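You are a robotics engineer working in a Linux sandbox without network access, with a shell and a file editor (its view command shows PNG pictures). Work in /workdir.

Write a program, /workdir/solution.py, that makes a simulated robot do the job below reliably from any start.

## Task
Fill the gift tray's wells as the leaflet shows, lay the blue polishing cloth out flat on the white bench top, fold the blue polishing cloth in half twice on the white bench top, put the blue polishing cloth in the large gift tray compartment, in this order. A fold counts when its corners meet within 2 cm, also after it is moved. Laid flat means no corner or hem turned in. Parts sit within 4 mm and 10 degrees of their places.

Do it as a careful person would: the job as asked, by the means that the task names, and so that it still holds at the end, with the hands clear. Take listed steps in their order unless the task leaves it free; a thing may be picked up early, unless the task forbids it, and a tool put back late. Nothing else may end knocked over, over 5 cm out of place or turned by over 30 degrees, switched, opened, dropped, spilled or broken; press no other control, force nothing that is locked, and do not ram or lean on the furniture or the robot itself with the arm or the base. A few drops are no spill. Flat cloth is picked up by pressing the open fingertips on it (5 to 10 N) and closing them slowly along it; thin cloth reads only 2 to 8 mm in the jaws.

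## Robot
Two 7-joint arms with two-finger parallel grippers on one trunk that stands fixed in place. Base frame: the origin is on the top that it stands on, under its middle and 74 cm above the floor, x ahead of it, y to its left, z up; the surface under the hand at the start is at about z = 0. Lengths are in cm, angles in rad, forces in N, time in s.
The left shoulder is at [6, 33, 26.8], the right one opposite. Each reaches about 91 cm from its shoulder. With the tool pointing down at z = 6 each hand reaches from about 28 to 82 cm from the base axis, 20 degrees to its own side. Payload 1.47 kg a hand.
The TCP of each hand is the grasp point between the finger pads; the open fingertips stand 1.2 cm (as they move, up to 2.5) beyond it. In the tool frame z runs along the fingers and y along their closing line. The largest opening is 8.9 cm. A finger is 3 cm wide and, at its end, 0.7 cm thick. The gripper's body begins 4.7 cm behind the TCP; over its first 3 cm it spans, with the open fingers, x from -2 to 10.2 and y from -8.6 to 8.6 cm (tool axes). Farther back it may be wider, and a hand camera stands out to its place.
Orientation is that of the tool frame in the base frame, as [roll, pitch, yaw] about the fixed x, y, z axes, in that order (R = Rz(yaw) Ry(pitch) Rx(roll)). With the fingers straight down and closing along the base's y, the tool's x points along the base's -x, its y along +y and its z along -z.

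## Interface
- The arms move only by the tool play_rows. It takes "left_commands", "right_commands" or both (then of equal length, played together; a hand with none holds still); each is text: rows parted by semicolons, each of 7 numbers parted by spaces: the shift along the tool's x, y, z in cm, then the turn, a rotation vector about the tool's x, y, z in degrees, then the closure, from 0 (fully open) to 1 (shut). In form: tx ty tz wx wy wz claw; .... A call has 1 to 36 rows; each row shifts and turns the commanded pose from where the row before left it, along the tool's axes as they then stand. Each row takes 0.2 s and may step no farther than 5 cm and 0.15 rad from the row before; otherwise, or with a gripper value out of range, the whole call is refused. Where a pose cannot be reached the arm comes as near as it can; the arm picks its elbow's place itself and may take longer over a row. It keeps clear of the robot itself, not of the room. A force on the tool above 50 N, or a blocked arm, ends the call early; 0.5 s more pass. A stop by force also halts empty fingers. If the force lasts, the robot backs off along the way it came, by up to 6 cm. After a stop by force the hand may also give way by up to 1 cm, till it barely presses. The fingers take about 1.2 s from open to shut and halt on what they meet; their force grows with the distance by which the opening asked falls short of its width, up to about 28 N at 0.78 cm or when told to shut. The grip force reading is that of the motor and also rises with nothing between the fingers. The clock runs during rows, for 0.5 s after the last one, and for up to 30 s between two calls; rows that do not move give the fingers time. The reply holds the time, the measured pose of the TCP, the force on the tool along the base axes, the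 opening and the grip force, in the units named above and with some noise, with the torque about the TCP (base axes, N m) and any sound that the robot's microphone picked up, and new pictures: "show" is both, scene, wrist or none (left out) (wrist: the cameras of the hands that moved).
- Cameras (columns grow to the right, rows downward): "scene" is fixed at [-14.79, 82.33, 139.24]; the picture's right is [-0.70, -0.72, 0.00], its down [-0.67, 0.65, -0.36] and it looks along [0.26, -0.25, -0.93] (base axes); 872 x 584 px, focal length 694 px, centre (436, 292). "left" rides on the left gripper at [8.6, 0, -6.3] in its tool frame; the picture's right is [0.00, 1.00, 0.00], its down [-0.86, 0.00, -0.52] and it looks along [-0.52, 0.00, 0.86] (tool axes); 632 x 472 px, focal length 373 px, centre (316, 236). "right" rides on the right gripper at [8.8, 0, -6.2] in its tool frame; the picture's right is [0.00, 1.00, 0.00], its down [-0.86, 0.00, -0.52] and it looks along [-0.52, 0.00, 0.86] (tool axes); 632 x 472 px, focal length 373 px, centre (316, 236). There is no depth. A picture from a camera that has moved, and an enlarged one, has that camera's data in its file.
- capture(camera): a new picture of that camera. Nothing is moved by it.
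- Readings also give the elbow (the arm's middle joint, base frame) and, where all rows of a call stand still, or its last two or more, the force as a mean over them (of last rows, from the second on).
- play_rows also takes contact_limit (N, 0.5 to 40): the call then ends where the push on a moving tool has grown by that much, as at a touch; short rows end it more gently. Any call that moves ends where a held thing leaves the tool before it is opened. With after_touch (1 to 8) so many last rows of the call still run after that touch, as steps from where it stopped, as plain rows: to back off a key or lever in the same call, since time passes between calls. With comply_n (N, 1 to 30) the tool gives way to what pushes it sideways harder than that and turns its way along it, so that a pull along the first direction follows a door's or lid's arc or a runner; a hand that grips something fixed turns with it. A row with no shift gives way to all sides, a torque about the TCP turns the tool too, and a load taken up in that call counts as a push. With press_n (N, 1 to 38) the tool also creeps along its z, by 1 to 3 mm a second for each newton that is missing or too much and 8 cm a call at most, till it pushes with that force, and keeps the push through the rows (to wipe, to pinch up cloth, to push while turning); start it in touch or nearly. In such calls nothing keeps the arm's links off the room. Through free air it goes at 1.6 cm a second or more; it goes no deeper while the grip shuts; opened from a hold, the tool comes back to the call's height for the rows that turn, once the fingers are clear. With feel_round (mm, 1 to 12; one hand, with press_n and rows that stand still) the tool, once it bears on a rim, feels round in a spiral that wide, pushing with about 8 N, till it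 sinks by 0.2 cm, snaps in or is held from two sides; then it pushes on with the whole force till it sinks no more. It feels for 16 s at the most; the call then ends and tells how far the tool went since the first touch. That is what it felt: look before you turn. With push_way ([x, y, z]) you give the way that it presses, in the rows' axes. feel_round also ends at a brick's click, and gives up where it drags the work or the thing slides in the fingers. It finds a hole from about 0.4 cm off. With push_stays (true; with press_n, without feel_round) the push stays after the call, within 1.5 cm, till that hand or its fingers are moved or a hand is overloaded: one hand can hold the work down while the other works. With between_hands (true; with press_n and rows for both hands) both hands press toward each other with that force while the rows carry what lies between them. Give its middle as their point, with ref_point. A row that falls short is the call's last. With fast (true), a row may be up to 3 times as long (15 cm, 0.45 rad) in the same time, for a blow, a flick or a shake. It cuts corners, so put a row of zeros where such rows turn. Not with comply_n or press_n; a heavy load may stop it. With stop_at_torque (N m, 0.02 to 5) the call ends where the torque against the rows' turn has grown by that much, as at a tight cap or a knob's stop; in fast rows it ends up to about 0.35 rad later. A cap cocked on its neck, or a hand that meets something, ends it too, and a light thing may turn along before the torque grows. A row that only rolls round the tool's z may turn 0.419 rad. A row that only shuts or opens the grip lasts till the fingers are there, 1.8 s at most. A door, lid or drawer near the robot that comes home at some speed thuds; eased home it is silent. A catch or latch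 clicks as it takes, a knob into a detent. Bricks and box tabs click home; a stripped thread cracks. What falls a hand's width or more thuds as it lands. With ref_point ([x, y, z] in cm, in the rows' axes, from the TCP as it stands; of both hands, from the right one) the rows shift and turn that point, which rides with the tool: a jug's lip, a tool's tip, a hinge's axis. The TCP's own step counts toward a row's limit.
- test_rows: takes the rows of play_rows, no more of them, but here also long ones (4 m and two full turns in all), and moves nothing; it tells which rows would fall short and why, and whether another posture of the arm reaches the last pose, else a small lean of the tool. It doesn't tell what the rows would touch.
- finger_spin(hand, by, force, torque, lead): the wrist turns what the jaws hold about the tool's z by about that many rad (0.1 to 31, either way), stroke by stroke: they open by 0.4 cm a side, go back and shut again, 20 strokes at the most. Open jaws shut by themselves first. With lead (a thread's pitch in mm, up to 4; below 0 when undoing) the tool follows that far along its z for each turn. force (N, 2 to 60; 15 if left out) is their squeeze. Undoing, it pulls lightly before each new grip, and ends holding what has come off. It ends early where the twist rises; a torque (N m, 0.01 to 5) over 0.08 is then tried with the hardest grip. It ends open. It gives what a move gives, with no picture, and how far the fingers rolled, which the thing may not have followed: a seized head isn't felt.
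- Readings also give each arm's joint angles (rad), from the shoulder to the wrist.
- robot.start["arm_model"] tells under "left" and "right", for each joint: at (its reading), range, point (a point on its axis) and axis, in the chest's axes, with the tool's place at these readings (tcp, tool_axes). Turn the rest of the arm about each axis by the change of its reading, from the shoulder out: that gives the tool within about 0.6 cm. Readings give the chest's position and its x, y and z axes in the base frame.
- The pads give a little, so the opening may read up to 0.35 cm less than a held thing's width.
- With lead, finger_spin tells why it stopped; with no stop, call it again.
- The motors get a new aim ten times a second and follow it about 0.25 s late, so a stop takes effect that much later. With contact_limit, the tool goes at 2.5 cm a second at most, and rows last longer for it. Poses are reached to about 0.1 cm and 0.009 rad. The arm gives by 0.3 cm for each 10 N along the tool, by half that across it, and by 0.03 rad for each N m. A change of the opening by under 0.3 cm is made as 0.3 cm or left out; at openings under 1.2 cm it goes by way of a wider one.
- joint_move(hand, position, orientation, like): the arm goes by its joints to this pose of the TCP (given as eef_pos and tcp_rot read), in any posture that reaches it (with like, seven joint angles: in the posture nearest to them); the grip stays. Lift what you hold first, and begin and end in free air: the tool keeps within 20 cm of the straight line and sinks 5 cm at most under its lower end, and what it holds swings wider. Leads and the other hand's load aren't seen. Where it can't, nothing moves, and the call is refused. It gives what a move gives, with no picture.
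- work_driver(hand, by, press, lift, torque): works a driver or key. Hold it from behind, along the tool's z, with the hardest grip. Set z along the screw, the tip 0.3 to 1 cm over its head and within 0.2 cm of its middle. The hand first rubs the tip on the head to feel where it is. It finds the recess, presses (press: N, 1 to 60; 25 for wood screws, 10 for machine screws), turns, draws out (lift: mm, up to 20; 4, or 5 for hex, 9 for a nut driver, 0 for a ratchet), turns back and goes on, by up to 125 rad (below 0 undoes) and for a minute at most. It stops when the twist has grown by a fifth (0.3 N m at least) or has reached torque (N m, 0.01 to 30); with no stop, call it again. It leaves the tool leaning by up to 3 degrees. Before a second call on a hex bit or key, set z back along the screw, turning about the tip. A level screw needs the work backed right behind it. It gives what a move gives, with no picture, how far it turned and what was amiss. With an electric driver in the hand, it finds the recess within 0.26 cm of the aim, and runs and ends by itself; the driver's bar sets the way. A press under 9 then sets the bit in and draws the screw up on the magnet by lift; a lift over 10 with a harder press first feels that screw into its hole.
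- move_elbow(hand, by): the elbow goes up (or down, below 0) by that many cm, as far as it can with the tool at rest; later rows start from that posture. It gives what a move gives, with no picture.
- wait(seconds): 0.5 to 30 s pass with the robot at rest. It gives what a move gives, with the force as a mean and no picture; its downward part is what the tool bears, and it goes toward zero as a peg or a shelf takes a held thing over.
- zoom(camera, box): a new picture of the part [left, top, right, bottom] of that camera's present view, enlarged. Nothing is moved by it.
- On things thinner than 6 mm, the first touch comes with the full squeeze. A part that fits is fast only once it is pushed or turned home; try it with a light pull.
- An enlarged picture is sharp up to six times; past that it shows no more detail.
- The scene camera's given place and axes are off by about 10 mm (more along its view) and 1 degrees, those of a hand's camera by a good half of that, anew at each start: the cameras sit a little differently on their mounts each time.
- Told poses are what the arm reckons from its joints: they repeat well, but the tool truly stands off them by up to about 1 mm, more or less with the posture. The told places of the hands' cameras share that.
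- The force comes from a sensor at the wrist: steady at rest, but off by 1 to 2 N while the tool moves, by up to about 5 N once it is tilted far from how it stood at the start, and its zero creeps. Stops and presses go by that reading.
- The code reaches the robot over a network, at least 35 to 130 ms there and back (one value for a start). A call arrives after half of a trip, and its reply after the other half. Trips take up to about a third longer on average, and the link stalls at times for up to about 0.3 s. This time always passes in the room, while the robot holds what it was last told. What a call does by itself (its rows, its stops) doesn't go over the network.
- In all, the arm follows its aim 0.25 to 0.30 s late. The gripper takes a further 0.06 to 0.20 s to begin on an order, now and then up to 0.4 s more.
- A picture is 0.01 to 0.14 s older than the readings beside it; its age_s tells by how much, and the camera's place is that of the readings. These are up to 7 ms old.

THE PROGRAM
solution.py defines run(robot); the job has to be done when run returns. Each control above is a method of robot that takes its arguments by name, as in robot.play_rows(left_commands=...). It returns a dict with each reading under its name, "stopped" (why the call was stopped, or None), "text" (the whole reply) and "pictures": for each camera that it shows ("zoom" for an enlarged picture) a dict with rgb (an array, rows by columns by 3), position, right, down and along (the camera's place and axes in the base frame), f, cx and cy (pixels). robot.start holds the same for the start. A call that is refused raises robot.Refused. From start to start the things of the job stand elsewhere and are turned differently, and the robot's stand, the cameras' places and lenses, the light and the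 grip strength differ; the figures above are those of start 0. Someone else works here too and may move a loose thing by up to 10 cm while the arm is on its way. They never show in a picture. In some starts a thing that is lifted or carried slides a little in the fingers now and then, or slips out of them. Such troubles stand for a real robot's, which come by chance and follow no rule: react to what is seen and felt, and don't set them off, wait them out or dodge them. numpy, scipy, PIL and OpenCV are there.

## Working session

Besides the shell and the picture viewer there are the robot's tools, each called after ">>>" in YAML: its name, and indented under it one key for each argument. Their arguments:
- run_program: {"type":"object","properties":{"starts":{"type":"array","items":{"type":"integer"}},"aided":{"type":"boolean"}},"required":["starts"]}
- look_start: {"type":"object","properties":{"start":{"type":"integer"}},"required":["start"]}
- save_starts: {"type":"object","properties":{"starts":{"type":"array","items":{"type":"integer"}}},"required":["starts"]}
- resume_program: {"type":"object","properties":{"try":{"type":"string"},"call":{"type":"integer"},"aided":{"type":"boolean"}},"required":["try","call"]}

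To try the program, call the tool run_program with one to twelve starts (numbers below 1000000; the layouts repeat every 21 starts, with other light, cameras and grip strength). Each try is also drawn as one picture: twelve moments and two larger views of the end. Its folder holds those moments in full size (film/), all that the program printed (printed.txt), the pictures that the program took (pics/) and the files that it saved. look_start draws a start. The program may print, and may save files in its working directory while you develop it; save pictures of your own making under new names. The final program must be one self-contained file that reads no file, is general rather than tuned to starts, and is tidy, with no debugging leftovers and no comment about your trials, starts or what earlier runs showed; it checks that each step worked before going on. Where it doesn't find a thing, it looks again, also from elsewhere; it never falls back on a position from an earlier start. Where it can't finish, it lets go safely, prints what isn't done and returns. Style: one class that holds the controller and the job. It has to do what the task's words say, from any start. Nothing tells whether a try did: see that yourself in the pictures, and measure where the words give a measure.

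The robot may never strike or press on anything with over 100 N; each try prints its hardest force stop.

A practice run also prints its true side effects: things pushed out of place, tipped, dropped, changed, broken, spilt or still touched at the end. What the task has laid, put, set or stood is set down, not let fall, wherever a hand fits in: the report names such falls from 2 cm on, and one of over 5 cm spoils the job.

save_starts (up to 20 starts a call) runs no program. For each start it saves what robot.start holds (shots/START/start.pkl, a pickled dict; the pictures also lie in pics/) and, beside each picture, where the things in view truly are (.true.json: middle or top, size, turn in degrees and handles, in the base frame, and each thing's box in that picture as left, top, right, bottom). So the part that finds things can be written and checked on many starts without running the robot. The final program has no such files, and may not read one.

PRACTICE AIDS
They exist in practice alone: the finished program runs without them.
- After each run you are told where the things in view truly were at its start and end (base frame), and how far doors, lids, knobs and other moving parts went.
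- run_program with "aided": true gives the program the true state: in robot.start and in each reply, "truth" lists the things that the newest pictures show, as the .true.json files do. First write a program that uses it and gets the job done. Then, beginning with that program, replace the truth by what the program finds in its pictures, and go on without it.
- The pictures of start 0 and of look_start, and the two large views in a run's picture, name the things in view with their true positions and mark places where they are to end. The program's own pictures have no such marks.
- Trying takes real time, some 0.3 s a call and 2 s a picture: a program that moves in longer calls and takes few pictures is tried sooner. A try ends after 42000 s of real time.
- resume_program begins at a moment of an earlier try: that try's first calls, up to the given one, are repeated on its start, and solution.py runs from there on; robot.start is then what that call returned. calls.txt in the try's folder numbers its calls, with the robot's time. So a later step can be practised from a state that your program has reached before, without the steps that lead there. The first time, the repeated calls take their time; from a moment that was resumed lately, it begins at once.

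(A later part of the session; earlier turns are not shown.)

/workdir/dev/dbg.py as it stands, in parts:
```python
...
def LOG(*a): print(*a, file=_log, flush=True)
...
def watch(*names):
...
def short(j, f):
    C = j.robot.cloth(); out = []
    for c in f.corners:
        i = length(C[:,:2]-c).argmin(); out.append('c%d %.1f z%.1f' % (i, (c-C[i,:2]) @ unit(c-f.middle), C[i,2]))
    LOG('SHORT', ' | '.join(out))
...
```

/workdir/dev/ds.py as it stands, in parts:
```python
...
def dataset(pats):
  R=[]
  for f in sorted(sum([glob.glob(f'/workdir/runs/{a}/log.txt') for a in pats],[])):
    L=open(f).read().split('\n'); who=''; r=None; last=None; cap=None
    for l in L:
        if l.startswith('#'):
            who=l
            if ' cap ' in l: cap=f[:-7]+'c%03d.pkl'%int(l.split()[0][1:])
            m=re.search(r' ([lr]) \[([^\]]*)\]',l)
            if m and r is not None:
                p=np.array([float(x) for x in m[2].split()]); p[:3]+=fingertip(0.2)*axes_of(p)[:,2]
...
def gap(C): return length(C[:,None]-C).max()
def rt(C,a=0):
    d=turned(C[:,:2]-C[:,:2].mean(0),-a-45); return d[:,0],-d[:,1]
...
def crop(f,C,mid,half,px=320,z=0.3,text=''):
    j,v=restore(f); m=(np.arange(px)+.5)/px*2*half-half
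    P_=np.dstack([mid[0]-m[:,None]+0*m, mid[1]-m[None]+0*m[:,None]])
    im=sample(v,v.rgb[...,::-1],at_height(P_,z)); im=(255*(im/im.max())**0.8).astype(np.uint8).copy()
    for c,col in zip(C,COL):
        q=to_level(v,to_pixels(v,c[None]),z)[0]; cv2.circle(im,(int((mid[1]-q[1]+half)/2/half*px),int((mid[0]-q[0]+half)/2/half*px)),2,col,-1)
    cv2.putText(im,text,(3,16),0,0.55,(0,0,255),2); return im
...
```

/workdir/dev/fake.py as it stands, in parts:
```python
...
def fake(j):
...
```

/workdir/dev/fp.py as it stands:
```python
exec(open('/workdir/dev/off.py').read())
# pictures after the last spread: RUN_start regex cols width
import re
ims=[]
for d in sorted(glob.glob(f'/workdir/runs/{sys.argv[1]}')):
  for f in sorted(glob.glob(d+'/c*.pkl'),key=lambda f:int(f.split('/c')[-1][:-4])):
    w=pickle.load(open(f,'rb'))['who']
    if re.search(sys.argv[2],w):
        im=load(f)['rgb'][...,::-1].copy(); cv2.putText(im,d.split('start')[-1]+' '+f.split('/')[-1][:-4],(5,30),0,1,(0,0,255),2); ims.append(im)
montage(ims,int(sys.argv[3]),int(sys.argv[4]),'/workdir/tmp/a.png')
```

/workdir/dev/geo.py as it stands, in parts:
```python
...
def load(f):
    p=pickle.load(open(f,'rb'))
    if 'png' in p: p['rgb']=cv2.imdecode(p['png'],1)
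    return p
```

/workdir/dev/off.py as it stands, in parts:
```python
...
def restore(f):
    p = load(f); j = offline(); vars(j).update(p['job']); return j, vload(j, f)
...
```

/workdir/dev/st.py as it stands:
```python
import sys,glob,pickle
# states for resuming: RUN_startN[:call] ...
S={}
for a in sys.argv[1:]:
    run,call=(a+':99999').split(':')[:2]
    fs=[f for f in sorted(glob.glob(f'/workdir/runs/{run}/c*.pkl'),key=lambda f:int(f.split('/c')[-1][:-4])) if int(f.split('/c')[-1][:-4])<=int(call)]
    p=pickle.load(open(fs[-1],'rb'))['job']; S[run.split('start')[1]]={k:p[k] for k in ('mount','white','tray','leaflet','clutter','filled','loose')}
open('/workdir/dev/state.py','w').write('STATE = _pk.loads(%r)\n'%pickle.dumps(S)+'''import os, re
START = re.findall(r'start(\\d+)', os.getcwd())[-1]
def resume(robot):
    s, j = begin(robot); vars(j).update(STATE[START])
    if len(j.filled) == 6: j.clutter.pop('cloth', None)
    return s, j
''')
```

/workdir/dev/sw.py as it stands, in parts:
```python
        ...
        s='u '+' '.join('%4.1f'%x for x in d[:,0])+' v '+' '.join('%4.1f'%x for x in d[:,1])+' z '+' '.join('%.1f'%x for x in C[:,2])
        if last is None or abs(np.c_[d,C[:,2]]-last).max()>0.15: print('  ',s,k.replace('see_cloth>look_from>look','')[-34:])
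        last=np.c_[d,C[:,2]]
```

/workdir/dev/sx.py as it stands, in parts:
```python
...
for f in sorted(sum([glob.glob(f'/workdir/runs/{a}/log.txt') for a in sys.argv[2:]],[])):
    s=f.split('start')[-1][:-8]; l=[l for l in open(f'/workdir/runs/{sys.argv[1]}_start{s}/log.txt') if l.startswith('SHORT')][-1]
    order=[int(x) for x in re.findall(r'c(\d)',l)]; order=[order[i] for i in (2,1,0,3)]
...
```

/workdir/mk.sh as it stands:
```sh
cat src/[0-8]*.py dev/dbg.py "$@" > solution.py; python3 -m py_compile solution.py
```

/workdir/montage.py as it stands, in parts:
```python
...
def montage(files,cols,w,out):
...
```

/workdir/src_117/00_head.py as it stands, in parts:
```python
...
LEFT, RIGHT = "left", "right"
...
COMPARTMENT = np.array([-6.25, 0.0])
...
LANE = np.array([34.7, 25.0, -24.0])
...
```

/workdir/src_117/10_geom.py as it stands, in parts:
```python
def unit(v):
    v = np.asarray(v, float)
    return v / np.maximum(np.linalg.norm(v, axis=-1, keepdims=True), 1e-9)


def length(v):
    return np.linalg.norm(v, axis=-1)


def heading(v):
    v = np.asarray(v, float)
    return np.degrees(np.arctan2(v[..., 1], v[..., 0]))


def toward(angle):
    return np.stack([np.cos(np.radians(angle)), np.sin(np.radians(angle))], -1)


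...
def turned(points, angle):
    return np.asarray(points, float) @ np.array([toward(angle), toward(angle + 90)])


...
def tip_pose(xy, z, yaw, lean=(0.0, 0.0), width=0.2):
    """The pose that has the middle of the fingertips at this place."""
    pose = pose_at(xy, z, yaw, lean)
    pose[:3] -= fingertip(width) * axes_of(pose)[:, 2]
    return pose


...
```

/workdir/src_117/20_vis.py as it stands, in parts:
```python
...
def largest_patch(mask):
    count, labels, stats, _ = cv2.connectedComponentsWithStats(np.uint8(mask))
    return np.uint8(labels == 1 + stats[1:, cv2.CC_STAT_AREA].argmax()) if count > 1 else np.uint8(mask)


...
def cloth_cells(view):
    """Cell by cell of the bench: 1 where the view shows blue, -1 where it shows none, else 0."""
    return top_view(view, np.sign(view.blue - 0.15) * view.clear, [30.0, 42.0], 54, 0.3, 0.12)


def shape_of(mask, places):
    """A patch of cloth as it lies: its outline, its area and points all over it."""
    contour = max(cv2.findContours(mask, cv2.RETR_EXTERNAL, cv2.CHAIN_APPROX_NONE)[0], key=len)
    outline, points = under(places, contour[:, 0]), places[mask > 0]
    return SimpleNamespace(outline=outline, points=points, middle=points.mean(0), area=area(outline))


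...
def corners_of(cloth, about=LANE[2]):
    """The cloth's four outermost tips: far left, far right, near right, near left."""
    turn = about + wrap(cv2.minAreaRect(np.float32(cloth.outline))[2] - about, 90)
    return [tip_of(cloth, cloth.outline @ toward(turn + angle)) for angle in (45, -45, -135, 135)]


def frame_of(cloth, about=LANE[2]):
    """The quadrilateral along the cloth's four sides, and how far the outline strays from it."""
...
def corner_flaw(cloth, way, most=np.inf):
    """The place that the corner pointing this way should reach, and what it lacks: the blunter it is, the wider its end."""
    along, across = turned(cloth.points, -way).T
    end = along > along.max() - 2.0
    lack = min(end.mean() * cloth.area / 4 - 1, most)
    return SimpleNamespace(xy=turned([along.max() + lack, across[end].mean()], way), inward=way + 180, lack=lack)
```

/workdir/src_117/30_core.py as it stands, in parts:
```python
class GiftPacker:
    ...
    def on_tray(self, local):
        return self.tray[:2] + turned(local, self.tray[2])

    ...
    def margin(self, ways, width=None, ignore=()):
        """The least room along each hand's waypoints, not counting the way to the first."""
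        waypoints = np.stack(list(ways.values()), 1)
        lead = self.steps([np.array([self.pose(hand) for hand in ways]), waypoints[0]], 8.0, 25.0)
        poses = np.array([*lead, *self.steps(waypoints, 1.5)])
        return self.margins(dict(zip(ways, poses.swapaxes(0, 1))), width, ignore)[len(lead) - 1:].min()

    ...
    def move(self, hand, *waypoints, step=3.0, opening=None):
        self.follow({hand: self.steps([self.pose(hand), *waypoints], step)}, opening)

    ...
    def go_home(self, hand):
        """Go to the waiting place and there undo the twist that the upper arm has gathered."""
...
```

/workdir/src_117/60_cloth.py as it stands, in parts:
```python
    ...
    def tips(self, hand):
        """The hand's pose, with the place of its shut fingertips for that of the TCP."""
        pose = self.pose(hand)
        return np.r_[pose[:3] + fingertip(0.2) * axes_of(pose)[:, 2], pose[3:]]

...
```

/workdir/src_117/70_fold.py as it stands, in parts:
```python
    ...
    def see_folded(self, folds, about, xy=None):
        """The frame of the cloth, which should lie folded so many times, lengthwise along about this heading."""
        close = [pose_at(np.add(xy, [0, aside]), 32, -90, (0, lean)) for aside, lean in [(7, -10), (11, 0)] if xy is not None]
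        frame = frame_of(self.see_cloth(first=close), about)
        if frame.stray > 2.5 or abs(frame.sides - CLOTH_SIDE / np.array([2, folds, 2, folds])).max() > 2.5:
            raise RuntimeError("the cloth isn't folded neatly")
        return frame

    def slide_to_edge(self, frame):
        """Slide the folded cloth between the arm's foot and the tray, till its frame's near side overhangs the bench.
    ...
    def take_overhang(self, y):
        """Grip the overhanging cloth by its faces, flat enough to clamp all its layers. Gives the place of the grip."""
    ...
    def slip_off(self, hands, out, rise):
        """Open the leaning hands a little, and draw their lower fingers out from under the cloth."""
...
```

```bash
cd /workdir && cat > dev/e50.py <<'E'
def relay(j, near, middle, turn, side=-5.5, drag=4.0, way=40, rise=1.6, tilt=0):
    grip = j.take_overhang(near[1] + side)
    offset = grip - near - [7.2, 0]
    hang = length([7.2, 7.2] - offset)
    y = grip[1]
    arc = [(hang + drag - 1, hang + 2), (hang + drag - 1, hang - 1.5), (hang - 1, hang - 3), (0.66 * hang, 0.7 * hang), (0.4 * hang, 0.52 * hang), (2.6, 5.6), (0, 3.2)]
    poses = [tip_pose(middle + turned(offset + d * toward(way), turn), z, turn - 90 + tilt * min(1, d / 8), 70 * toward(turn + 180)) for d, z in arc]
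    lift = [tip_pose((x, y + aside), z, -90 + tilt * z / hang, (-70, 0)) for x, aside, z in [(-3, 1 - side / 3, 6), (1, 4 - side / 2, 0.75 * hang), (5, 8 - side, hang + 1)]]
    LOG('MARGIN', j.margin({LEFT: lift + poses}))
    j.move(LEFT, *lift, poses[0], step=2.5)
    j.move(LEFT, *poses[1:], step=1.5)
    j.slip_off([LEFT], toward(turn + 180), rise)
    j.go_home(LEFT)
E
cat > dev/e50r.py <<'E'
@guarded
def run(robot):
    s, j = resume(robot); watch('relay>move')
    frame = j.see_folded(2, 0, (3, 49)); near = frame.corners[:2].mean(0) - frame.sides[1::2].mean() * toward(frame.heading)
    relay(j, near, np.array([14.0, near[1]]), 0.0, rise=1.0)
    frame = j.see_folded(2, 0, (16, near[1]))
    near = j.slide_to_edge(frame)[0]
    relay(j, near, j.on_tray(COMPARTMENT + [-0.7, -0.7]), j.tray[2])
    j.see_folded(2, j.tray[2], j.on_tray(COMPARTMENT))
E
cat > tmp/t3.py <<'E'
exec(open('/workdir/dev/ds.py').read()); exec(open('/workdir/dev/fake.py').read()); exec(open('/workdir/dev/e50.py').read()); LOG=print
R=pickle.load(open('/workdir/tmp/R.pkl','rb'))
for r in R:
    if r.name in sys.argv[1:]:
        j,v=restore(r.edge2_f); fake(j); j.go_home(LEFT); near=np.array([-7.4,r.edge2[:,1].mean()-7.2]); print(r.name,j.tray,near)
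        relay(j,near,np.array([14.0,near[1]]),0.0); relay(j,near,j.on_tray(COMPARTMENT+[-0.7,-0.7]),j.tray[2])
E
python3 tmp/t3.py 117_90 117_87 117_92 2>&1 | grep -v "take_overhang\|go_home\|_gh"
```

```text
117_87 [24.84 80.53 -1.91] [-7.4  49.73]
MARGIN 1.620327135618954
0s relay m=2.3 [ 22  57  20 -90 -70   0]
0s relay m=1.6 [  7  44   4 -90 -70   0]
0s relay>slip_off m=3.3 [  3  44  10 -90 -70   0]
MARGIN -0.07845099801013089
0s relay m=2.9 [ 27  87  20 -92 -70   2]
0s relay m=-0.1 [ 10  75   4 -92 -70   2]
0s relay>slip_off m=-0.1 [  7  75  10 -92 -70   2]
117_90 [14.45 67.29 12.01] [-7.4  46.33]
MARGIN -0.2734555113381365
0s relay m=-0.3 [ 22  54  20 -90 -70   0]
0s relay m=-0.3 [  7  41   4 -90 -70   0]
0s relay>slip_off m=-0.0 [  3  41  10 -90 -70   0]
MARGIN -0.09200960588143348
0s relay m=6.1 [ 14  74  20 -78 -68 -15]
0s relay m=-0.1 [  2  58   4 -78 -68 -15]
0s relay>slip_off m=-0.1 [ -2  57  10 -78 -68 -15]
117_92 [14.21 80.48 -4.29] [-7.4  49.72]
MARGIN 1.6203271356189486
0s relay m=2.3 [ 22  57  20 -90 -70   0]
0s relay m=1.6 [  7  44   4 -90 -70   0]
0s relay>slip_off m=3.3 [  3  44  10 -90 -70   0]
MARGIN -0.08284960499447935
0s relay m=2.7 [ 16  87  20 -94 -70   5]
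0s relay m=-0.1 [  0  75   4 -94 -70   5]
0s relay>slip_off m=-0.1 [ -4  76  10 -94 -70   5]
117_92 [14.21 80.48 -4.29] [-7.4  49.95]
MARGIN 1.6955701997702093
0s relay m=2.4 [ 22  58  20 -90 -70   0]
0s relay m=1.7 [  7  44   4 -90 -70   0]
0s relay>slip_off m=3.5 [  3  44  10 -90 -70   0]
MARGIN -0.0828525505928972
0s relay m=2.7 [ 16  87  20 -94 -70   5]
0s relay m=-0.1 [  0  75   4 -94 -70   5]
0s relay>slip_off m=-0.1 [ -4  76  10 -94 -70   5]
```

```bash
cd /workdir && python3 dev/st.py 117_start97:432 117_start91:359 117_start90:356 117_start93:461 105_start85:368 && sh mk.sh dev/state.py dev/e50.py dev/e50r.py
```

```text
(no output)
```

>>> resume_program:
  try: "105_start85"
  call: 368
  aided: true

```text
start 85: the program ran to its end; ended at 798 s after 46 calls; force stops 0; side effects: none; picture: runs/118_start85/film.png
truly, at the start (base frame, cm): gift tray middle [14.2, 76.0, 1.1], turned -89.0 degrees; napkin ring middle [31.1, 48.4, 1.4], turned -72.0 degrees; thimble middle [28.2, 27.5, 1.4], turned -91.0 degrees; napkin ring middle [28.0, 58.0, 1.4], turned -84.0 degrees; pill pot middle [35.2, 41.5, 1.6], turned -100.0 degrees; polish phial middle [37.7, 49.7, 2.6], turned -80.0 degrees; brooch mount middle [18.0, 93.5, 1.3], turned -98.0 degrees; blue polishing cloth middle [19.5, 44.7, 1.6], its own corners [[13.7, 49.4, 0.1], [9.6, 43.4, 1.0], [29.2, 41.0, 0.1], [22.7, 53.4, 0.1]], 26% lying open; white bench top top [29.6, 19.2, 0.0], turned -90.0 degrees; large gift tray compartment top [8.0, 75.9, 0.4], turned -89.0 degrees; yellow t-shirt middle [19.9, -7.1, 3.2], its own corners (two of the hem, then the upper outer ends) [[12.0, -7.5, 0.1], [19.2, -6.7, 0.1], [24.8, -16.9, 0.1], [14.4, 0.6, 0.1]], the middle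 of its top edge [28.3, -9.3, 0.5], 20% lying open
truly, at the end (base frame, cm): gift tray middle [14.3, 76.0, 1.1], turned -89.0 degrees; napkin ring middle [20.8, 82.6, 1.9], turned -74.0 degrees; thimble middle [20.8, 76.2, 1.9], turned -31.0 degrees; napkin ring middle [21.0, 69.7, 1.9], turned -102.0 degrees; pill pot middle [26.9, 82.6, 2.1], turned 170.0 degrees; polish phial middle [27.0, 76.2, 3.1], turned -77.0 degrees; brooch mount middle [27.0, 69.8, 1.8], turned -89.0 degrees; blue polishing cloth middle [7.3, 75.3, 1.3], its own corners [[14.9, 81.5, 0.6], [12.8, 82.3, 0.6], [14.0, 82.1, 1.6], [14.0, 81.9, 1.4]], 25% lying open; white bench top top [29.6, 19.2, 0.0], turned -90.0 degrees; large gift tray compartment top [8.0, 75.9, 0.4], turned -89.0 degrees; yellow t-shirt middle [19.9, -7.1, 3.2], its own corners (two of the hem, then the upper outer ends) [[12.0, -7.5, 0.1], [19.2, -6.7, 0.1], [24.8, -16.9, 0.1], [14.4, 0.6, 0.1]], the middle of its top edge [28.3, -9.3, 0.5], 20% lying open; leaflet middle [52.3, 75.8, 13.3], turned -93.0 degrees
```

```bash
cd /workdir; cat > dev/sy.py <<'E'
exec(open('/workdir/dev/ds.py').read())
np.set_printoptions(precision=1,floatmode='fixed',sign=' ')
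# BASE RUNS...: radial/tangential offsets at each CLOTH line
for f in sorted(sum([glob.glob(f'/workdir/runs/{a}/log.txt') for a in sys.argv[2:]],[])):
    s=f.split('start')[-1][:-8]; l=[l for l in open(f'/workdir/runs/{sys.argv[1]}_start{s}/log.txt') if l.startswith('SHORT')][-1]
    order=[int(x) for x in re.findall(r'c(\d)',l)]; order=[order[i] for i in (2,1,0,3)]
    tr=pickle.load(open(sorted(glob.glob(f[:-7]+'c*.pkl'))[-1],'rb'))['job']['tray']; print(f.split('/')[-2])
    for l in open(f):
        if l.startswith('#'): who=l.split()[-1]
        if l.startswith(('    !!','FAIL','MARGIN','NOTE')): print(l[:200].rstrip())
        if l.startswith('CLOTH'):
            C=np.array(json.loads(l[6:].split(' open')[0]))[order]; a=tr[2]*(C[0,1]>62)
            if gap(C)<9 and 'take_overhang' not in who: print('  r',rt(C,a)[0],'t',rt(C,a)[1],'z',C[:,2],'G %.1f'%gap(C),who.replace('see_cloth>look_from>look','')[-30:])
E
python3 dev/sy.py 105 '118_*'; python3 dev/fp.py '118_*' 'relay>move|see_folded' 4 480
```

```text
118_start85
  r [-0.5 -0.1  0.1  0.5] t [-0.5  0.6 -0.7  0.5] z [ 0.1  0.1  0.7  0.7] G 1.5 see_folded>
MARGIN 1.7030202907508905
  r [-2.2  0.3  0.1  1.8] t [ 0.1  0.6 -0.1 -0.5] z [ 4.5  4.2  4.7  5.4] G 4.2 relay>move
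  r [-0.9  0.3  0.1  0.5] t [-0.4  0.7 -0.1 -0.2] z [ 0.1  0.1  0.9  1.1] G 1.8 relay>move
  r [-0.9  0.3  0.1  0.6] t [-0.4  0.7 -0.1 -0.2] z [ 0.1  0.1  0.9  1.1] G 1.8 see_folded>
  r [-1.0  0.2  0.1  0.6] t [-0.5  0.7 -0.1 -0.2] z [ 0.1  0.1  0.9  1.1] G 1.9 slide_to_edge>see_folded>
MARGIN -0.0963332334789262
  r [-2.1  0.2 -0.2  2.1] t [ 0.2  0.9  0.1 -1.1] z [ 4.4  4.0  4.6  5.5] G 4.6 relay>move
  r [-0.5  0.3 -0.0  0.1] t [-1.1  1.1  0.1 -0.1] z [ 0.6  0.6  1.4  1.6] G 2.3 relay>move
  r [-0.5  0.4  0.0  0.2] t [-1.1  1.0  0.1 -0.1] z [ 0.6  0.6  1.4  1.6] G 2.2 see_folded>
```

View /workdir/tmp/a.png

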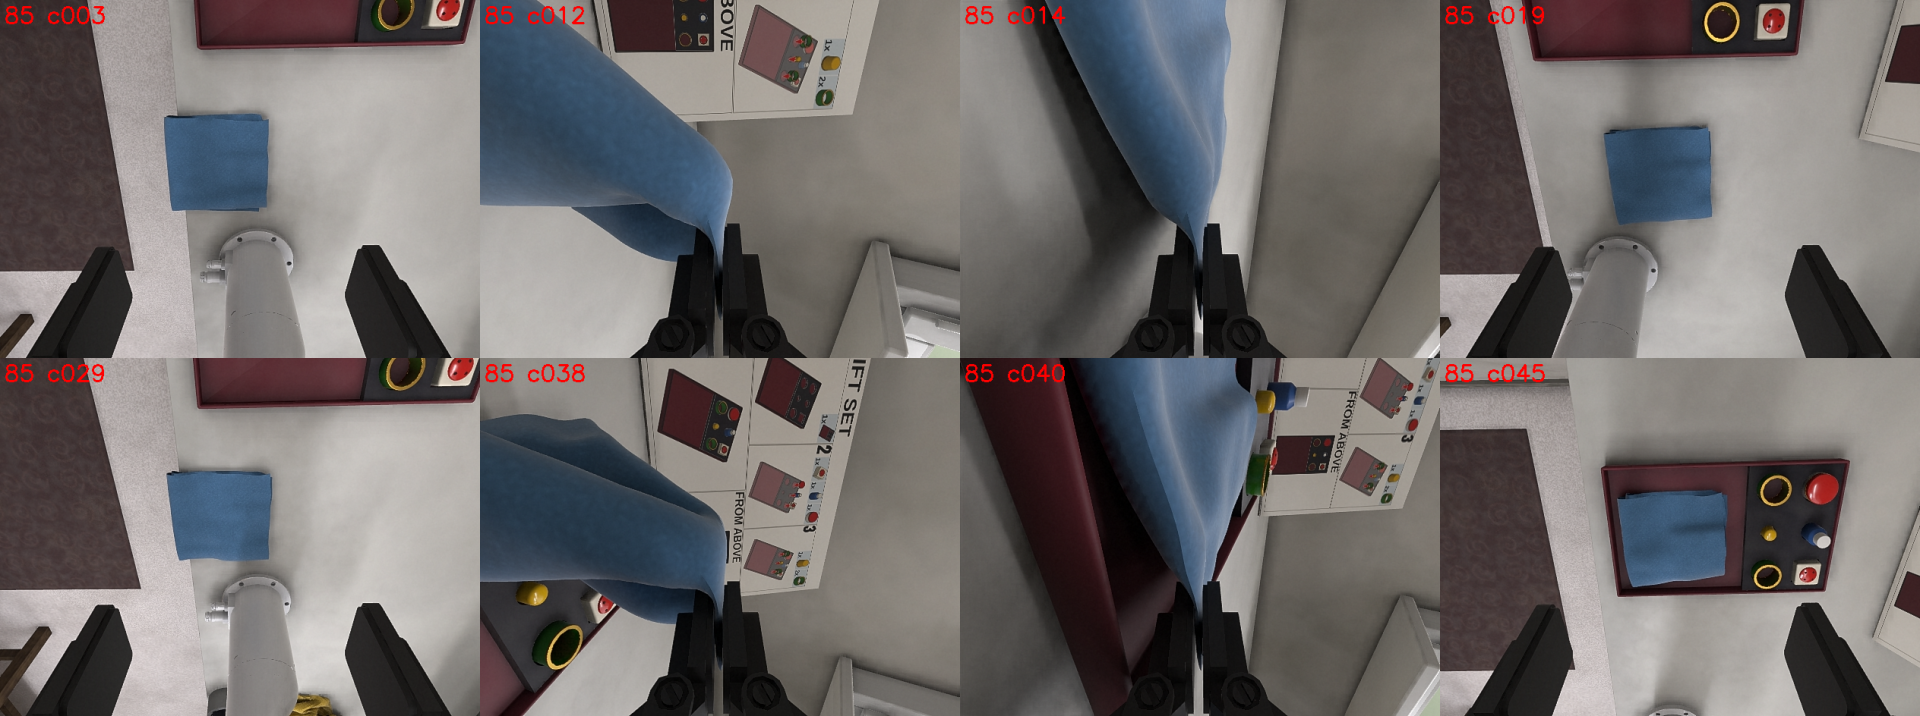

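```bash
cd /workdir && cat > tmp/t4.py <<'E'
exec(open('/workdir/dev/ds.py').read())
np.set_printoptions(precision=1,floatmode='fixed',sign=' ')
R=[r for r in dataset(['096_*','10[0-5]_*','117_*']) if hasattr(r,'laid')]
for r in sorted(R,key=lambda r:r.par):
    C=r.flat[:,:2]; m=C.mean(0); F=C+unit(C-m)*r.short[:,None]
    v=unit(r.pinchl[:2]-r.pinchr[:2]); h=heading(v)-90
    # near minus far: [along, lateral]; right, left
    def d(C,h): return np.r_[turned((C[0]-C[1])[:2],-h)[::-1],turned((C[3]-C[2])[:2],-h)[::-1]][[0,2,1,3]]
    hs=lambda C:heading((C[2:].mean(0)-C[:2].mean(0))[:2])-90
    s=f'{r.name:7}{r.par} h{h+24:5.1f} ap{length(r.pinchl[:2]-r.pinchr[:2]):.0f} mid {turned((r.pinchl+r.pinchr)[:2]/2-LANE[:2],24)} frame{d(F,h)[:2]} tips{d(C,h)[:2]} lifted{d(r.lifted,-24)[:2]} laid{d(r.laid,-24)}'
    if hasattr(r,'edge1'): s+=f' strip{d(r.strip,-24)} edge{d(r.edge1,hs(r.edge1))}'
    if hasattr(r,'bench'): s+=f' bench{d(r.bench,90)*[1,-1,1,1]}'
    print(s)
E
python3 tmp/t4.py
```

```text
096_56 hshs h  1.9 ap23 mid [-0.4 -0.6] frame[ 0.2 -0.3] tips[-0.4 -0.8] lifted[-0.3 -0.1] laid[-0.7  0.0 -0.4 -0.7] strip[-0.7 -0.0 -0.4 -0.5] edge[-0.7 -0.1 -0.5 -0.4] bench[-0.4 -0.4 -0.7 -0.1]
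096_59 hshs h  3.1 ap23 mid [-0.0 -1.0] frame[-0.6 -0.5] tips[-0.8 -0.8] lifted[-0.5 -0.6] laid[-0.9 -0.7 -0.6 -1.6] strip[-1.0 -0.7 -0.7 -1.6] edge[-1.0 -0.7 -0.6 -0.8] bench[-0.6 -1.2 -0.5 -0.8]
100_63 hshs h -1.7 ap23 mid [-0.8  0.9] frame[-1.2 -0.7] tips[-1.3 -0.5] lifted[-0.6 -0.7] laid[-0.9 -0.5 -0.3 -0.2] strip[-0.9 -0.5 -0.3 -0.1] edge[-1.1 -0.7 -0.6  0.0] bench[-1.0 -1.4 -0.7 -0.0]
100_66 hshs h  3.0 ap23 mid [ 2.0 -3.0] frame[-1.2 -0.6] tips[-0.9 -0.8] lifted[-0.4 -0.6] laid[-1.0 -0.4 -0.6  0.2] strip[-1.0 -0.3 -0.7  0.3] edge[-0.9 -0.5 -0.5  0.2] bench[-0.4 -1.4 -0.5 -0.2]
100_69 hshs h -3.1 ap23 mid [ 0.0  0.8] frame[-0.6 -0.8] tips[-0.6 -0.5] lifted[-0.3 -0.2] laid[-0.7 -0.4 -0.8 -0.1] strip[-0.7 -0.3 -0.7  0.0] edge[-0.8 -0.7 -0.7  0.3] bench[-0.6 -1.7 -0.8  0.6]
100_70 hshs h  5.8 ap23 mid [ 2.1 -4.0] frame[-1.4  0.2] tips[-1.1  0.0] lifted[-0.9  0.2] laid[-1.6 -0.4 -0.3 -0.6] strip[-1.6 -0.4 -0.3 -0.6] edge[-1.5 -0.5 -0.3 -0.3] bench[-0.9 -0.5 -0.7 -0.5]
100_72 hshs h -0.6 ap23 mid [ 2.5 -1.6] frame[-0.0 -1.3] tips[-1.5 -1.2] lifted[-0.8 -1.6] laid[-5.4 -1.1  0.1 -1.3] strip[-5.6 -1.2  0.1 -1.2] edge[-5.6 -1.4  0.1  0.1] bench[-5.3 -1.7  1.4  0.3]
100_74 hshs h  1.5 ap23 mid [-0.8 -0.4] frame[ 0.6  0.8] tips[-0.1  0.7] lifted[ 0.4  0.1] laid[-0.3  0.2  0.0 -0.4] strip[-0.4  0.2  0.1 -0.4] edge[-0.5 -0.6 -0.0 -0.4] bench[ 0.0 -0.2 -0.2 -0.2]
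105_75 hshs h -0.5 ap23 mid [-0.6  0.3] frame[ 0.5  0.4] tips[ 0.2  0.1] lifted[ 0.3 -0.2] laid[ 0.2  0.4 -0.1 -1.4] strip[ 0.2  0.5 -0.1 -1.4] edge[-0.1  0.1 -0.1 -0.7] bench[ 0.3 -0.3 -0.1 -0.3]
117_88 hshs h -2.2 ap23 mid [-1.0 -0.5] frame[-0.7 -1.1] tips[-0.8 -1.5] lifted[-0.4 -1.3] laid[-0.6 -0.7  0.1 -1.4] strip[-0.6 -0.7  0.1 -1.4] edge[-0.7 -0.9 -0.0 -1.0] bench[-0.6 -2.0  0.0 -0.9]
117_90 hshs h -0.6 ap23 mid [-0.4  1.9] frame[-2.1 -1.7] tips[-1.5 -1.8] lifted[-1.3 -1.4] laid[-1.2 -0.8 -1.0  0.1] strip[-1.3 -0.9 -1.0  0.1] edge[-1.4 -0.8 -1.0  0.2] bench[-1.0 -1.5 -1.2  0.8]
117_92 hshs h -3.5 ap23 mid [ 0.2  0.3] frame[-0.3 -1.6] tips[ 0.2 -1.2] lifted[ 1.0 -0.8] laid[-0.5 -0.5 -0.1  0.3] strip[-0.4 -0.5 -0.1  0.2] edge[-0.7 -0.6 -0.4  0.4] bench[-0.8 -1.6 -0.4  0.3]
117_93 hshs h -3.7 ap23 mid [-1.0  0.9] frame[-1.3 -1.5] tips[-1.4 -1.2] lifted[-1.0 -1.2] laid[-1.1 -1.0 -0.4 -1.3] strip[-1.1 -1.1 -0.4 -1.3] edge[-1.2 -1.1 -0.4 -1.0] bench[-1.0 -1.3 -0.2 -1.1]
117_96 hshs h -1.5 ap19 mid [-1.0  0.1] frame[-0.4  1.4] tips[-0.7 -0.1] lifted[-1.5 -1.4] laid[ 1.5 -2.6 -0.8 -1.4]
096_51 shsh h -4.0 ap23 mid [ 2.6  1.2] frame[ 0.2  0.9] tips[ 0.4  0.9] lifted[ 0.5  0.6] laid[ 0.6  1.1  0.1 -0.6] strip[ 0.7  1.2  0.0 -0.5] edge[ 0.6  0.9  0.1 -0.3] bench[ 0.6  0.4  0.1 -0.5]
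096_55 shsh h  7.4 ap23 mid [ 1.9  0.0] frame[ 0.4  2.0] tips[ 2.0  0.8] lifted[ 0.3 -2.3] laid[ 1.2 -2.9 -5.8 -0.7]
096_61 shsh h  4.1 ap23 mid [-0.0 -0.9] frame[ 0.7  0.9] tips[ 0.9  0.7] lifted[ 0.9  0.6] laid[ 1.1  1.2  0.1 -0.8] strip[ 1.2  1.2  0.1 -0.8] edge[ 1.2  0.5  0.1 -0.9] bench[ 1.4  0.5 -0.0 -1.4]
100_64 shsh h -3.4 ap23 mid [ 1.1  2.9] frame[-0.3  0.2] tips[ 0.1  0.4] lifted[ 0.1  0.5] laid[-0.0  0.5 -0.8  0.1] strip[-0.0  0.5 -0.8  0.2] edge[-0.1  0.3 -0.6  0.5] bench[-0.3 -0.2 -0.3  0.1]
100_65 shsh h -1.0 ap23 mid [-0.0  0.3] frame[-0.1 -0.6] tips[ 0.8 -0.4] lifted[ 0.6 -0.8] laid[ 0.9  0.2 -2.2 -0.6] strip[ 0.9  0.1 -2.2 -0.7] edge[ 0.9 -0.4 -2.2 -0.8] bench[ 1.4 -0.4 -1.4 -0.9]
100_67 shsh h  1.8 ap23 mid [ 0.4  1.4] frame[ 0.8  1.8] tips[ 1.4  1.7] lifted[ 1.8  2.2] laid[ 2.1  2.8  1.2 -3.6] strip[ 2.2  2.8  1.0 -3.6] edge[ 2.2  2.7  1.0 -3.4] bench[ 2.3  2.9  0.5 -3.3]
100_68 shsh h -3.2 ap23 mid [ 1.8  3.7] frame[ 0.2  0.8] tips[ 0.6  0.7] lifted[ 0.2 -0.2] laid[ 0.1  0.3 -0.8 -0.9] strip[-0.0  0.3 -0.8 -0.9] edge[ 0.0  0.3 -0.6 -0.8] bench[ 0.2 -0.4 -0.7 -0.8]
100_71 shsh h  2.1 ap23 mid [-0.0 -0.0] frame[-0.6  0.9] tips[-1.0  0.7] lifted[-0.3  0.7] laid[ 0.4  1.1  0.4 -0.4] strip[ 0.5  1.1  0.4 -0.5] edge[ 0.3  0.2  0.4 -0.6] bench[ 0.2  0.6  0.5 -0.8]
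100_73 shsh h  6.2 ap23 mid [ 0.7 -0.3] frame[ 0.7  1.8] tips[ 1.2  1.8] lifted[ 0.8  0.7] laid[ 2.0  1.3 -0.6 -0.0] strip[ 2.0  1.3 -0.6  0.1] edge[ 0.9  1.2 -0.7 -0.1] bench[ 1.4  0.1 -1.0  0.0]
105_76 shsh h -1.6 ap23 mid [ 2.5  0.6] frame[ 1.0  1.7] tips[ 0.8  1.7] lifted[ 0.9  1.5] laid[ 0.9  1.5 -0.5 -0.6] strip[ 0.8  1.6 -0.5 -0.6] edge[ 0.7  0.9 -0.4 -0.7] bench[ 0.4  0.1 -0.2 -0.7]
105_79 shsh h -0.7 ap23 mid [-1.0  1.2] frame[ 0.5  0.4] tips[ 0.2  0.3] lifted[ 0.3 -0.1] laid[ 1.4  0.6 -0.1 -0.7] strip[ 1.4  0.5 -0.1 -0.8] edge[ 1.1  0.3 -0.1 -0.7] bench[ 0.7 -0.2 -0.1 -0.7]
105_80 shsh h -0.9 ap23 mid [-0.7  0.4] frame[ 0.0 -1.2] tips[ 0.2 -2.1] lifted[ 0.1  0.5] laid[ 0.5  1.0 -1.4 -0.8] strip[ 0.4  1.0 -1.4 -0.8] edge[ 0.3  0.8 -1.3 -0.3] bench[-0.1  0.1 -0.7 -0.2]
105_81 shsh h  0.4 ap23 mid [-1.3  0.3] frame[-0.9  0.7] tips[-2.0  1.1] lifted[-0.8  0.8] laid[-0.2  1.3  0.4 -0.3] strip[-0.3  1.4  0.3 -0.4] edge[-0.6  1.1  0.2 -0.3] bench[ 0.2  0.8 -0.0 -0.5]
105_82 shsh h -1.6 ap23 mid [ 0.6  1.0] frame[ 0.3  1.0] tips[ 0.2  0.8] lifted[ 0.3  0.7] laid[ 0.8  1.5 -0.0 -1.4] strip[ 0.8  1.5 -0.0 -1.4] edge[ 0.7  1.1 -0.1 -1.3] bench[ 0.7  1.0 -0.0 -1.1]
105_84 shsh h -0.9 ap23 mid [ 0.7  0.5] frame[ 0.2  1.2] tips[ 0.6  1.1] lifted[ 0.6  0.7] laid[ 1.0  1.0 -0.1 -0.5] strip[ 1.0  1.1 -0.1 -0.5] edge[ 0.4  0.9 -0.4 -0.4] bench[ 0.5  0.5 -0.1 -0.4]
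105_85 shsh h -3.0 ap23 mid [-1.6  0.8] frame[ 0.6  1.5] tips[ 0.6  1.6] lifted[ 1.1  1.7] laid[ 1.3  1.5  0.2 -0.5] strip[ 1.2  1.5  0.2 -0.6] edge[ 0.8  1.0  0.2 -0.5] bench[ 1.0  1.2  0.4 -0.5]
105_86 shsh h  6.2 ap23 mid [ 2.8 -1.1] frame[ 1.0  1.1] tips[ 1.2  0.7] lifted[ 0.8  0.8] laid[ 1.6  0.5  0.3 -0.9] strip[ 1.6  0.5  0.3 -0.9] edge[ 0.8  0.7  0.0 -1.0] bench[ 0.8  0.6  0.1 -0.7]
117_87 shsh h  0.8 ap23 mid [-1.0  0.1] frame[-0.2 -1.0] tips[-0.4 -0.9] lifted[-0.4 -0.9] laid[-0.0 -0.3 -0.1 -0.3] strip[-0.0 -0.4 -0.1 -0.4] edge[-0.1 -0.3  0.1 -0.2] bench[-0.2 -0.4  0.0 -0.3]
117_89 shsh h -1.8 ap23 mid [-0.4 -0.2] frame[-0.2 -0.5] tips[ 0.2 -0.2] lifted[ 0.6  0.0] laid[ 1.0  0.5 -0.5 -0.9] strip[ 1.0  0.6 -0.5 -0.9] edge[ 0.9  0.2 -0.3 -0.8] bench[ 0.6 -0.2 -0.3 -0.8]
117_91 shsh h -0.6 ap23 mid [ 1.0  0.4] frame[ 0.7  1.1] tips[ 0.4  1.0] lifted[ 0.3  0.9] laid[ 0.5  1.8 -0.0 -1.2] strip[ 0.5  1.8 -0.0 -1.2] edge[ 0.6  1.4  0.1 -1.1] bench[ 0.6  1.1  0.1 -1.0]
117_92 shsh h  1.1 ap23 mid [-0.6  0.4] frame[ 0.7  1.0] tips[ 0.7  0.9] lifted[ 0.0  0.4] laid[ 0.0  0.7 -0.7  0.1] strip[ 0.1  0.7 -0.6  0.1] edge[ 0.0 -0.0 -0.6  0.3] bench[ 0.0 -0.2 -0.4 -0.0]
117_94 shsh h -1.9 ap23 mid [ 1.7 -0.5] frame[-0.6  1.4] tips[-0.7  1.2] lifted[ 0.2  1.5] laid[ 0.4  1.5  0.4 -1.0] strip[ 0.4  1.6  0.4 -1.0] edge[ 0.4  1.3  0.5 -1.0] bench[ 0.4  0.5  0.4 -0.5]
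117_95 shsh h  1.6 ap23 mid [ 2.1  1.1] frame[ 0.7  0.9] tips[ 0.1  0.9] lifted[ 0.6  0.9] laid[ 0.9  1.1  0.3 -0.4] strip[ 0.8  1.0  0.3 -0.4] edge[ 0.3  1.1  0.2 -0.5] bench[ 0.3  0.5  0.1 -0.6]
117_96 shsh h  2.9 ap19 mid [ 2.4  0.2] frame[ 1.2  1.2] tips[ 1.0  1.3] lifted[ 0.9  1.2] laid[ 0.8  1.6  0.2 -0.4]
117_96 shsh h  1.2 ap19 mid [-1.1  0.4] frame[ 0.2  1.9] tips[ 0.3  2.0] lifted[ 0.1  1.1] laid[ 1.0  2.1 -0.1 -0.9]
117_97 shsh h  3.5 ap23 mid [-0.0  1.3] frame[ 0.5  1.5] tips[ 0.5  1.1] lifted[ 1.1  1.7] laid[ 1.2  2.1  0.0 -1.6] strip[ 1.2  2.0  0.0 -1.7] edge[ 1.3  1.5  0.1 -1.3] bench[ 1.4  1.1  0.1 -2.0]
117_98 shsh h  3.5 ap23 mid [ 0.7  0.0] frame[ 1.1  1.1] tips[ 0.7  1.2] lifted[ 0.9  1.2] laid[ 1.1  1.9  0.6 -0.7] strip[ 1.1  1.8  0.5 -0.8] edge[ 1.0  1.5  0.7 -0.7] bench[ 1.0  0.7  0.2 -0.4]
```

```bash
cd /workdir && cat >> dev/ds.py <<'E'
def shape(f):
    j,v=restore(f); cells,places=cloth_cells(v)
    return shape_of(largest_patch(cv2.morphologyEx(np.uint8(cells>0),cv2.MORPH_OPEN,np.ones((3,3)))),places)
E
cat > tmp/t5.py <<'E'
exec(open('/workdir/dev/ds.py').read())
R=pickle.load(open('/workdir/tmp/R.pkl','rb'))
for r in R:
    for k in ('flat','strip','edge1','bench','tray'):
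        if hasattr(r,k):
            c=shape(getattr(r,k+'_f')); c.points=np.float32(c.points); setattr(r,k+'_c',c)
pickle.dump(R,open('/workdir/tmp/R2.pkl','wb'))
E
python3 tmp/t5.py
cat > tmp/t6.py <<'E'
exec(open('/workdir/dev/ds.py').read())
R=[r for r in pickle.load(open('/workdir/tmp/R2.pkl','rb')) if gap(r.bench)<4]
res={}
def fitside(c,h,lo,hi,at):
    # extreme of the outline along h, over a window across
    a,b=turned(c.outline-at,-h).T; m=(b>lo)&(b<hi)&(a>-4); return np.median(a[m])
for r in R:
    c=r.edge1_c; f=frame_of(c,0); tips=np.array([t.xy for t in corners_of(c,0)]); B=r.bench[:,:2]
    got=B[2:].mean(0)-B[:2].mean(0)
    far=f.corners[:2].mean(0); near=far-f.sides[1::2].mean()*toward(f.heading)
    A2=f.corners[0]+[fitside(c,0,-6,-1,f.corners[0]),fitside(c,90,1,6,f.corners[0])]
    B2=f.corners[3]+[-fitside(c,180,1,6,f.corners[3]),fitside(c,90,-7,-2,f.corners[3])]
    fs=frame_of(r.strip_c,-114)
    for k,(a,b) in dict(now=(far,near),corners=(f.corners[0],f.corners[3]),tips=(tips[0],tips[3]),local=(A2,B2),fixed=(f.corners[0],np.r_[f.corners[0][0],f.corners[3][1]]),fixed2=(A2,np.r_[A2[0],B2[1]]),
        strip=(A2,np.r_[A2[0]-fs.sides[3],B2[1]]),half=(A2,np.r_[(A2[0]+B2[0])/2,B2[1]]),
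        truth=(r.edge1[:2,:2].mean(0),r.edge1[2:,:2].mean(0))).items():
        res.setdefault(k,[]).append(got-(r.end[:2]+(b-r.grip[:2])*[-1,1]-a))
    res.setdefault('held',[]).append(got-(r.held[2:,:2].mean(0)-r.held[:2,:2].mean(0)))
for k,e in res.items(): print(k,np.mean(e,0),np.std(e,0))
E
python3 tmp/t6.py
```

```text
now [0.79 0.03] [0.54 0.52]
corners [ 0.57 -0.06] [0.55 0.56]
tips [0.43 0.28] [0.6  0.47]
local [ 0.69 -0.12] [0.53 0.46]
fixed [30.   -0.06] [0.67 0.56]
fixed2 [29.91 -0.12] [0.57 0.46]
strip [ 0.64 -0.12] [0.48 0.46]
half [15.3  -0.12] [0.53 0.46]
truth [0.38 0.27] [0.34 0.29]
held [0.5  0.32] [0.36 0.31]
```

```bash
cd /workdir && cat > tmp/t7.py <<'E'
exec(open('/workdir/dev/ds.py').read())
np.set_printoptions(precision=1,floatmode='fixed',sign=' ')
R=sorted(pickle.load(open('/workdir/tmp/R2.pkl','rb')),key=lambda r:gap(r.bench)); ims=[]
for r in R:
    c=r.bench_c; f=frame_of(c,0)
    print(r.name.ljust(7),'G %.1f xy %.1f'%(gap(r.bench),gap(r.bench[:,:2])),'r',rt(r.bench)[0],'t',rt(r.bench)[1],'z',r.bench[:,2],'lack %.2f'%corner_flaw(c,f.heading+45).lack,'area %.0f'%c.area,f.sides,'stray %.1f'%f.stray)
    ims.append(crop(r.bench_f,r.bench,r.bench.mean(0)[:2]-1.5,4,px=220,text=r.name+' %.1f'%gap(r.bench)))
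montage(ims,8,220,'/workdir/tmp/a.png')
E
python3 tmp/t7.py
```

```text
105_80  G 0.7 xy 0.7 r [-0.1  0.3 -0.1 -0.1] t [ 0.3 -0.2 -0.2  0.1] z [ 0.1  0.1  0.6  0.6] lack 0.28 area 212 [ 14.3  14.8  14.7  14.4] stray 0.5
096_56  G 0.9 xy 0.8 r [ 0.1  0.3  0.0 -0.4] t [ 0.3 -0.5  0.2 -0.0] z [ 0.6  0.7  0.7  1.1] lack 0.53 area 210 [ 14.3  14.4  15.0  14.2] stray 0.4
117_87  G 0.9 xy 0.8 r [ 0.1 -0.1  0.3 -0.2] t [ 0.4  0.2 -0.3 -0.3] z [ 0.1  0.2  0.2  0.6] lack 0.31 area 217 [ 14.7  15.0  14.8  14.5] stray 0.6
105_76  G 0.9 xy 0.7 r [-0.1  0.3  0.1 -0.3] t [-0.0  0.1 -0.4  0.2] z [ 0.5  0.7  1.2  1.4] lack 0.16 area 219 [ 15.0  15.1  14.7  14.5] stray 0.8
100_74  G 1.0 xy 0.8 r [-0.4 -0.2  0.5  0.2] t [ 0.0 -0.1  0.0  0.0] z [ 0.1  0.2  0.1  0.9] lack 0.45 area 215 [ 14.5  14.9  14.6  14.7] stray 0.6
105_75  G 1.1 xy 0.8 r [-0.0  0.2  0.1 -0.3] t [ 0.2  0.3 -0.2 -0.2] z [ 0.1  0.1  0.8  0.8] lack 0.49 area 210 [ 14.3  14.3  14.9  14.4] stray 0.5
105_84  G 1.2 xy 0.7 r [-0.4  0.0  0.2  0.2] t [-0.1  0.2 -0.4  0.3] z [ 0.1  0.1  0.7  1.0] lack 0.48 area 215 [ 14.7  14.8  14.5  14.5] stray 0.6
105_86  G 1.2 xy 1.0 r [ 0.0  0.5 -0.2 -0.3] t [-0.4  0.2 -0.4  0.6] z [ 0.1  0.5  1.0  0.7] lack 0.17 area 214 [ 14.7  14.6  14.5  14.7] stray 0.6
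105_79  G 1.2 xy 0.9 r [-0.2  0.3  0.3 -0.4] t [-0.4 -0.0  0.1  0.4] z [ 0.4  0.5  1.0  1.3] lack 0.36 area 217 [ 14.7  14.6  14.6  14.8] stray 0.6
117_92  G 1.3 xy 0.5 r [-0.2  0.1  0.1  0.0] t [-0.0 -0.3  0.2  0.1] z [ 0.1  0.1  0.1  1.3] lack 0.68 area 216 [ 15.0  14.6  14.5  14.6] stray 0.9
100_71  G 1.3 xy 1.0 r [ 0.1 -0.1  0.1 -0.1] t [-0.1  0.4 -0.6  0.4] z [ 0.4  0.3  0.8  1.6] lack 0.73 area 211 [ 14.9  15.2  14.2  14.0] stray 0.9
096_51  G 1.4 xy 1.1 r [-0.5 -0.2  0.4  0.3] t [-0.3  0.2 -0.2  0.4] z [ 0.1  0.2  0.8  1.0] lack 0.48 area 217 [ 14.6  14.9  14.6  14.7] stray 0.6
105_81  G 1.5 xy 1.1 r [-0.1  0.1 -0.1  0.1] t [-0.3 -0.2 -0.2  0.7] z [ 0.1  0.1  0.8  1.1] lack 0.76 area 213 [ 14.5  14.5  14.5  14.7] stray 0.8
100_70  G 1.5 xy 1.1 r [ 0.3  0.2  0.1 -0.6] t [ 0.5 -0.6  0.0  0.0] z [ 0.1  0.6  1.0  1.2] lack 0.68 area 214 [ 14.5  14.5  15.0  14.7] stray 0.8
117_94  G 1.5 xy 1.2 r [-0.1 -0.1  0.1  0.1] t [-0.5  0.0 -0.1  0.6] z [ 0.1  0.3  1.0  1.1] lack 0.71 area 215 [ 14.3  14.7  14.8  14.9] stray 0.7
100_68  G 1.6 xy 1.5 r [-0.5  0.2  0.6 -0.3] t [ 0.5  0.2 -0.5 -0.2] z [ 0.1  0.4  0.5  0.5] lack 0.23 area 218 [ 15.1  14.9  14.5  14.5] stray 0.7
105_85  G 1.6 xy 1.5 r [-0.5 -0.1  0.1  0.6] t [-0.4  0.5 -0.7  0.5] z [ 0.1  0.1  0.7  0.6] lack 0.66 area 217 [ 15.1  15.0  14.3  14.6] stray 0.9
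096_59  G 1.6 xy 1.6 r [-0.2 -0.3  0.9 -0.5] t [ 0.1 -0.7  0.4  0.1] z [ 0.1  0.4  0.4  1.2] lack 0.04 area 215 [ 14.3  14.6  14.7  15.0] stray 0.6
117_92  G 1.7 xy 1.7 r [ 0.2 -0.1  0.4 -0.5] t [ 0.2 -0.7  0.9 -0.4] z [ 0.1  0.1  0.1  0.3] lack 0.54 area 214 [ 14.7  14.5  14.6  14.8] stray 1.0
100_64  G 1.7 xy 1.4 r [-0.4 -0.4  0.4  0.4] t [-0.2 -0.6  0.5  0.3] z [ 0.1  0.1  1.0  1.1] lack 0.28 area 214 [ 14.1  14.9  14.9  14.6] stray 0.5
100_63  G 1.7 xy 1.7 r [ 0.1 -0.2  0.5 -0.4] t [ 0.9 -0.3  0.2 -0.8] z [ 0.6  0.1  0.7  0.9] lack 0.25 area 214 [ 14.9  14.6  14.6  14.3] stray 0.6
117_98  G 1.7 xy 1.5 r [-0.3  0.3 -0.1  0.1] t [-0.7  0.1 -0.1  0.7] z [ 0.1  0.1  0.9  1.0] lack 0.56 area 213 [ 14.4  14.8  14.7  14.5] stray 0.7
100_69  G 1.8 xy 1.8 r [-0.1  0.0  0.4 -0.3] t [ 0.7 -0.3  0.7 -1.0] z [ 0.1  0.1  0.1  0.1] lack 0.62 area 218 [ 14.7  14.7  14.5  15.0] stray 1.0
117_95  G 1.9 xy 1.5 r [-0.2 -0.1  0.2  0.1] t [-0.6 -0.3  0.1  0.9] z [ 0.1  0.1  0.7  1.2] lack 0.74 area 218 [ 14.6  15.0  14.9  14.6] stray 0.8
117_89  G 1.9 xy 1.5 r [-0.4  0.3  0.4 -0.3] t [-0.7 -0.5  0.4  0.8] z [ 0.1  0.9  0.7  1.3] lack 0.61 area 211 [ 14.7  13.7  14.8  15.2] stray 0.9
100_66  G 1.9 xy 1.4 r [ 0.2  0.3  0.3 -0.8] t [ 0.4 -0.2  0.3 -0.5] z [ 0.1  0.1  0.3  1.4] lack 0.53 area 215 [ 14.7  14.4  14.9  14.7] stray 0.7
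105_82  G 2.0 xy 1.9 r [-0.6 -0.1  0.4  0.3] t [-0.6 -0.1 -0.4  1.1] z [ 0.1  0.1  0.8  0.6] lack 0.76 area 215 [ 15.0  13.7  14.9  15.2] stray 1.2
100_73  G 2.0 xy 1.9 r [-1.4  0.3  0.5  0.5] t [-0.0  0.3 -0.2 -0.1] z [ 0.1  0.3  0.7  0.7] lack 0.28 area 217 [ 14.7  15.1  14.6  14.4] stray 0.7
117_93  G 2.3 xy 2.3 r [ 0.2 -0.3  0.9 -0.8] t [-0.3 -1.1  0.8  0.6] z [ 0.2  0.2  0.1  0.5] lack 0.48 area 216 [ 14.2  14.6  14.8  15.2] stray 0.6
117_97  G 2.5 xy 2.3 r [-0.4  0.5  0.3 -0.4] t [-0.8  0.2 -0.8  1.4] z [ 0.1  0.1  0.1  1.0] lack 0.72 area 220 [ 14.7  15.0  14.9  14.7] stray 0.9
117_88  G 2.8 xy 2.8 r [ 0.9  0.5  0.3 -1.7] t [-0.5 -1.0  1.1  0.4] z [ 0.1  0.2  0.4  0.4] lack 0.65 area 215 [ 14.6  14.5  15.1  14.8] stray 1.0
117_90  G 2.8 xy 2.5 r [-0.3 -0.1  0.4 -0.1] t [ 0.4 -1.2  1.2 -0.4] z [ 0.1  0.1  1.4  1.1] lack 0.74 area 214 [ 15.0  14.4  14.2  14.9] stray 1.3
117_91  G 2.8 xy 2.7 r [-0.3  0.1  0.1  0.1] t [-1.1 -0.6  0.1  1.6] z [ 0.1  0.1  1.1  0.8] lack 1.17 area 216 [ 14.5  14.4  15.3  15.0] stray 1.4
096_61  G 2.9 xy 2.6 r [-0.4  0.5  0.3 -0.4] t [-1.2 -0.2  0.1  1.4] z [ 0.1  0.4  0.5  1.3] lack 0.40 area 218 [ 14.9  14.8  14.5  15.0] stray 0.9
100_65  G 2.9 xy 2.9 r [-1.7  0.3  1.2  0.3] t [ 0.0  0.0 -0.2  0.2] z [ 0.2  0.1  0.2  0.9] lack 0.25 area 220 [ 15.1  15.0  14.8  14.6] stray 0.9
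100_67  G 5.1 xy 5.1 r [-0.6  0.7  0.1 -0.2] t [-1.9  0.0 -1.2  3.1] z [ 0.1  0.1  0.2  0.1] lack 0.77 area 231 [ 16.0  15.0  14.8  15.7] stray 1.5
100_72  G 6.2 xy 6.1 r [ 1.3 -3.4  1.5  0.5] t [ 0.7 -2.1  1.4  0.0] z [ 0.1  1.4  0.4  0.2] lack 0.48 area 209 [ 14.1  14.1  14.5  15.0] stray 0.6
```

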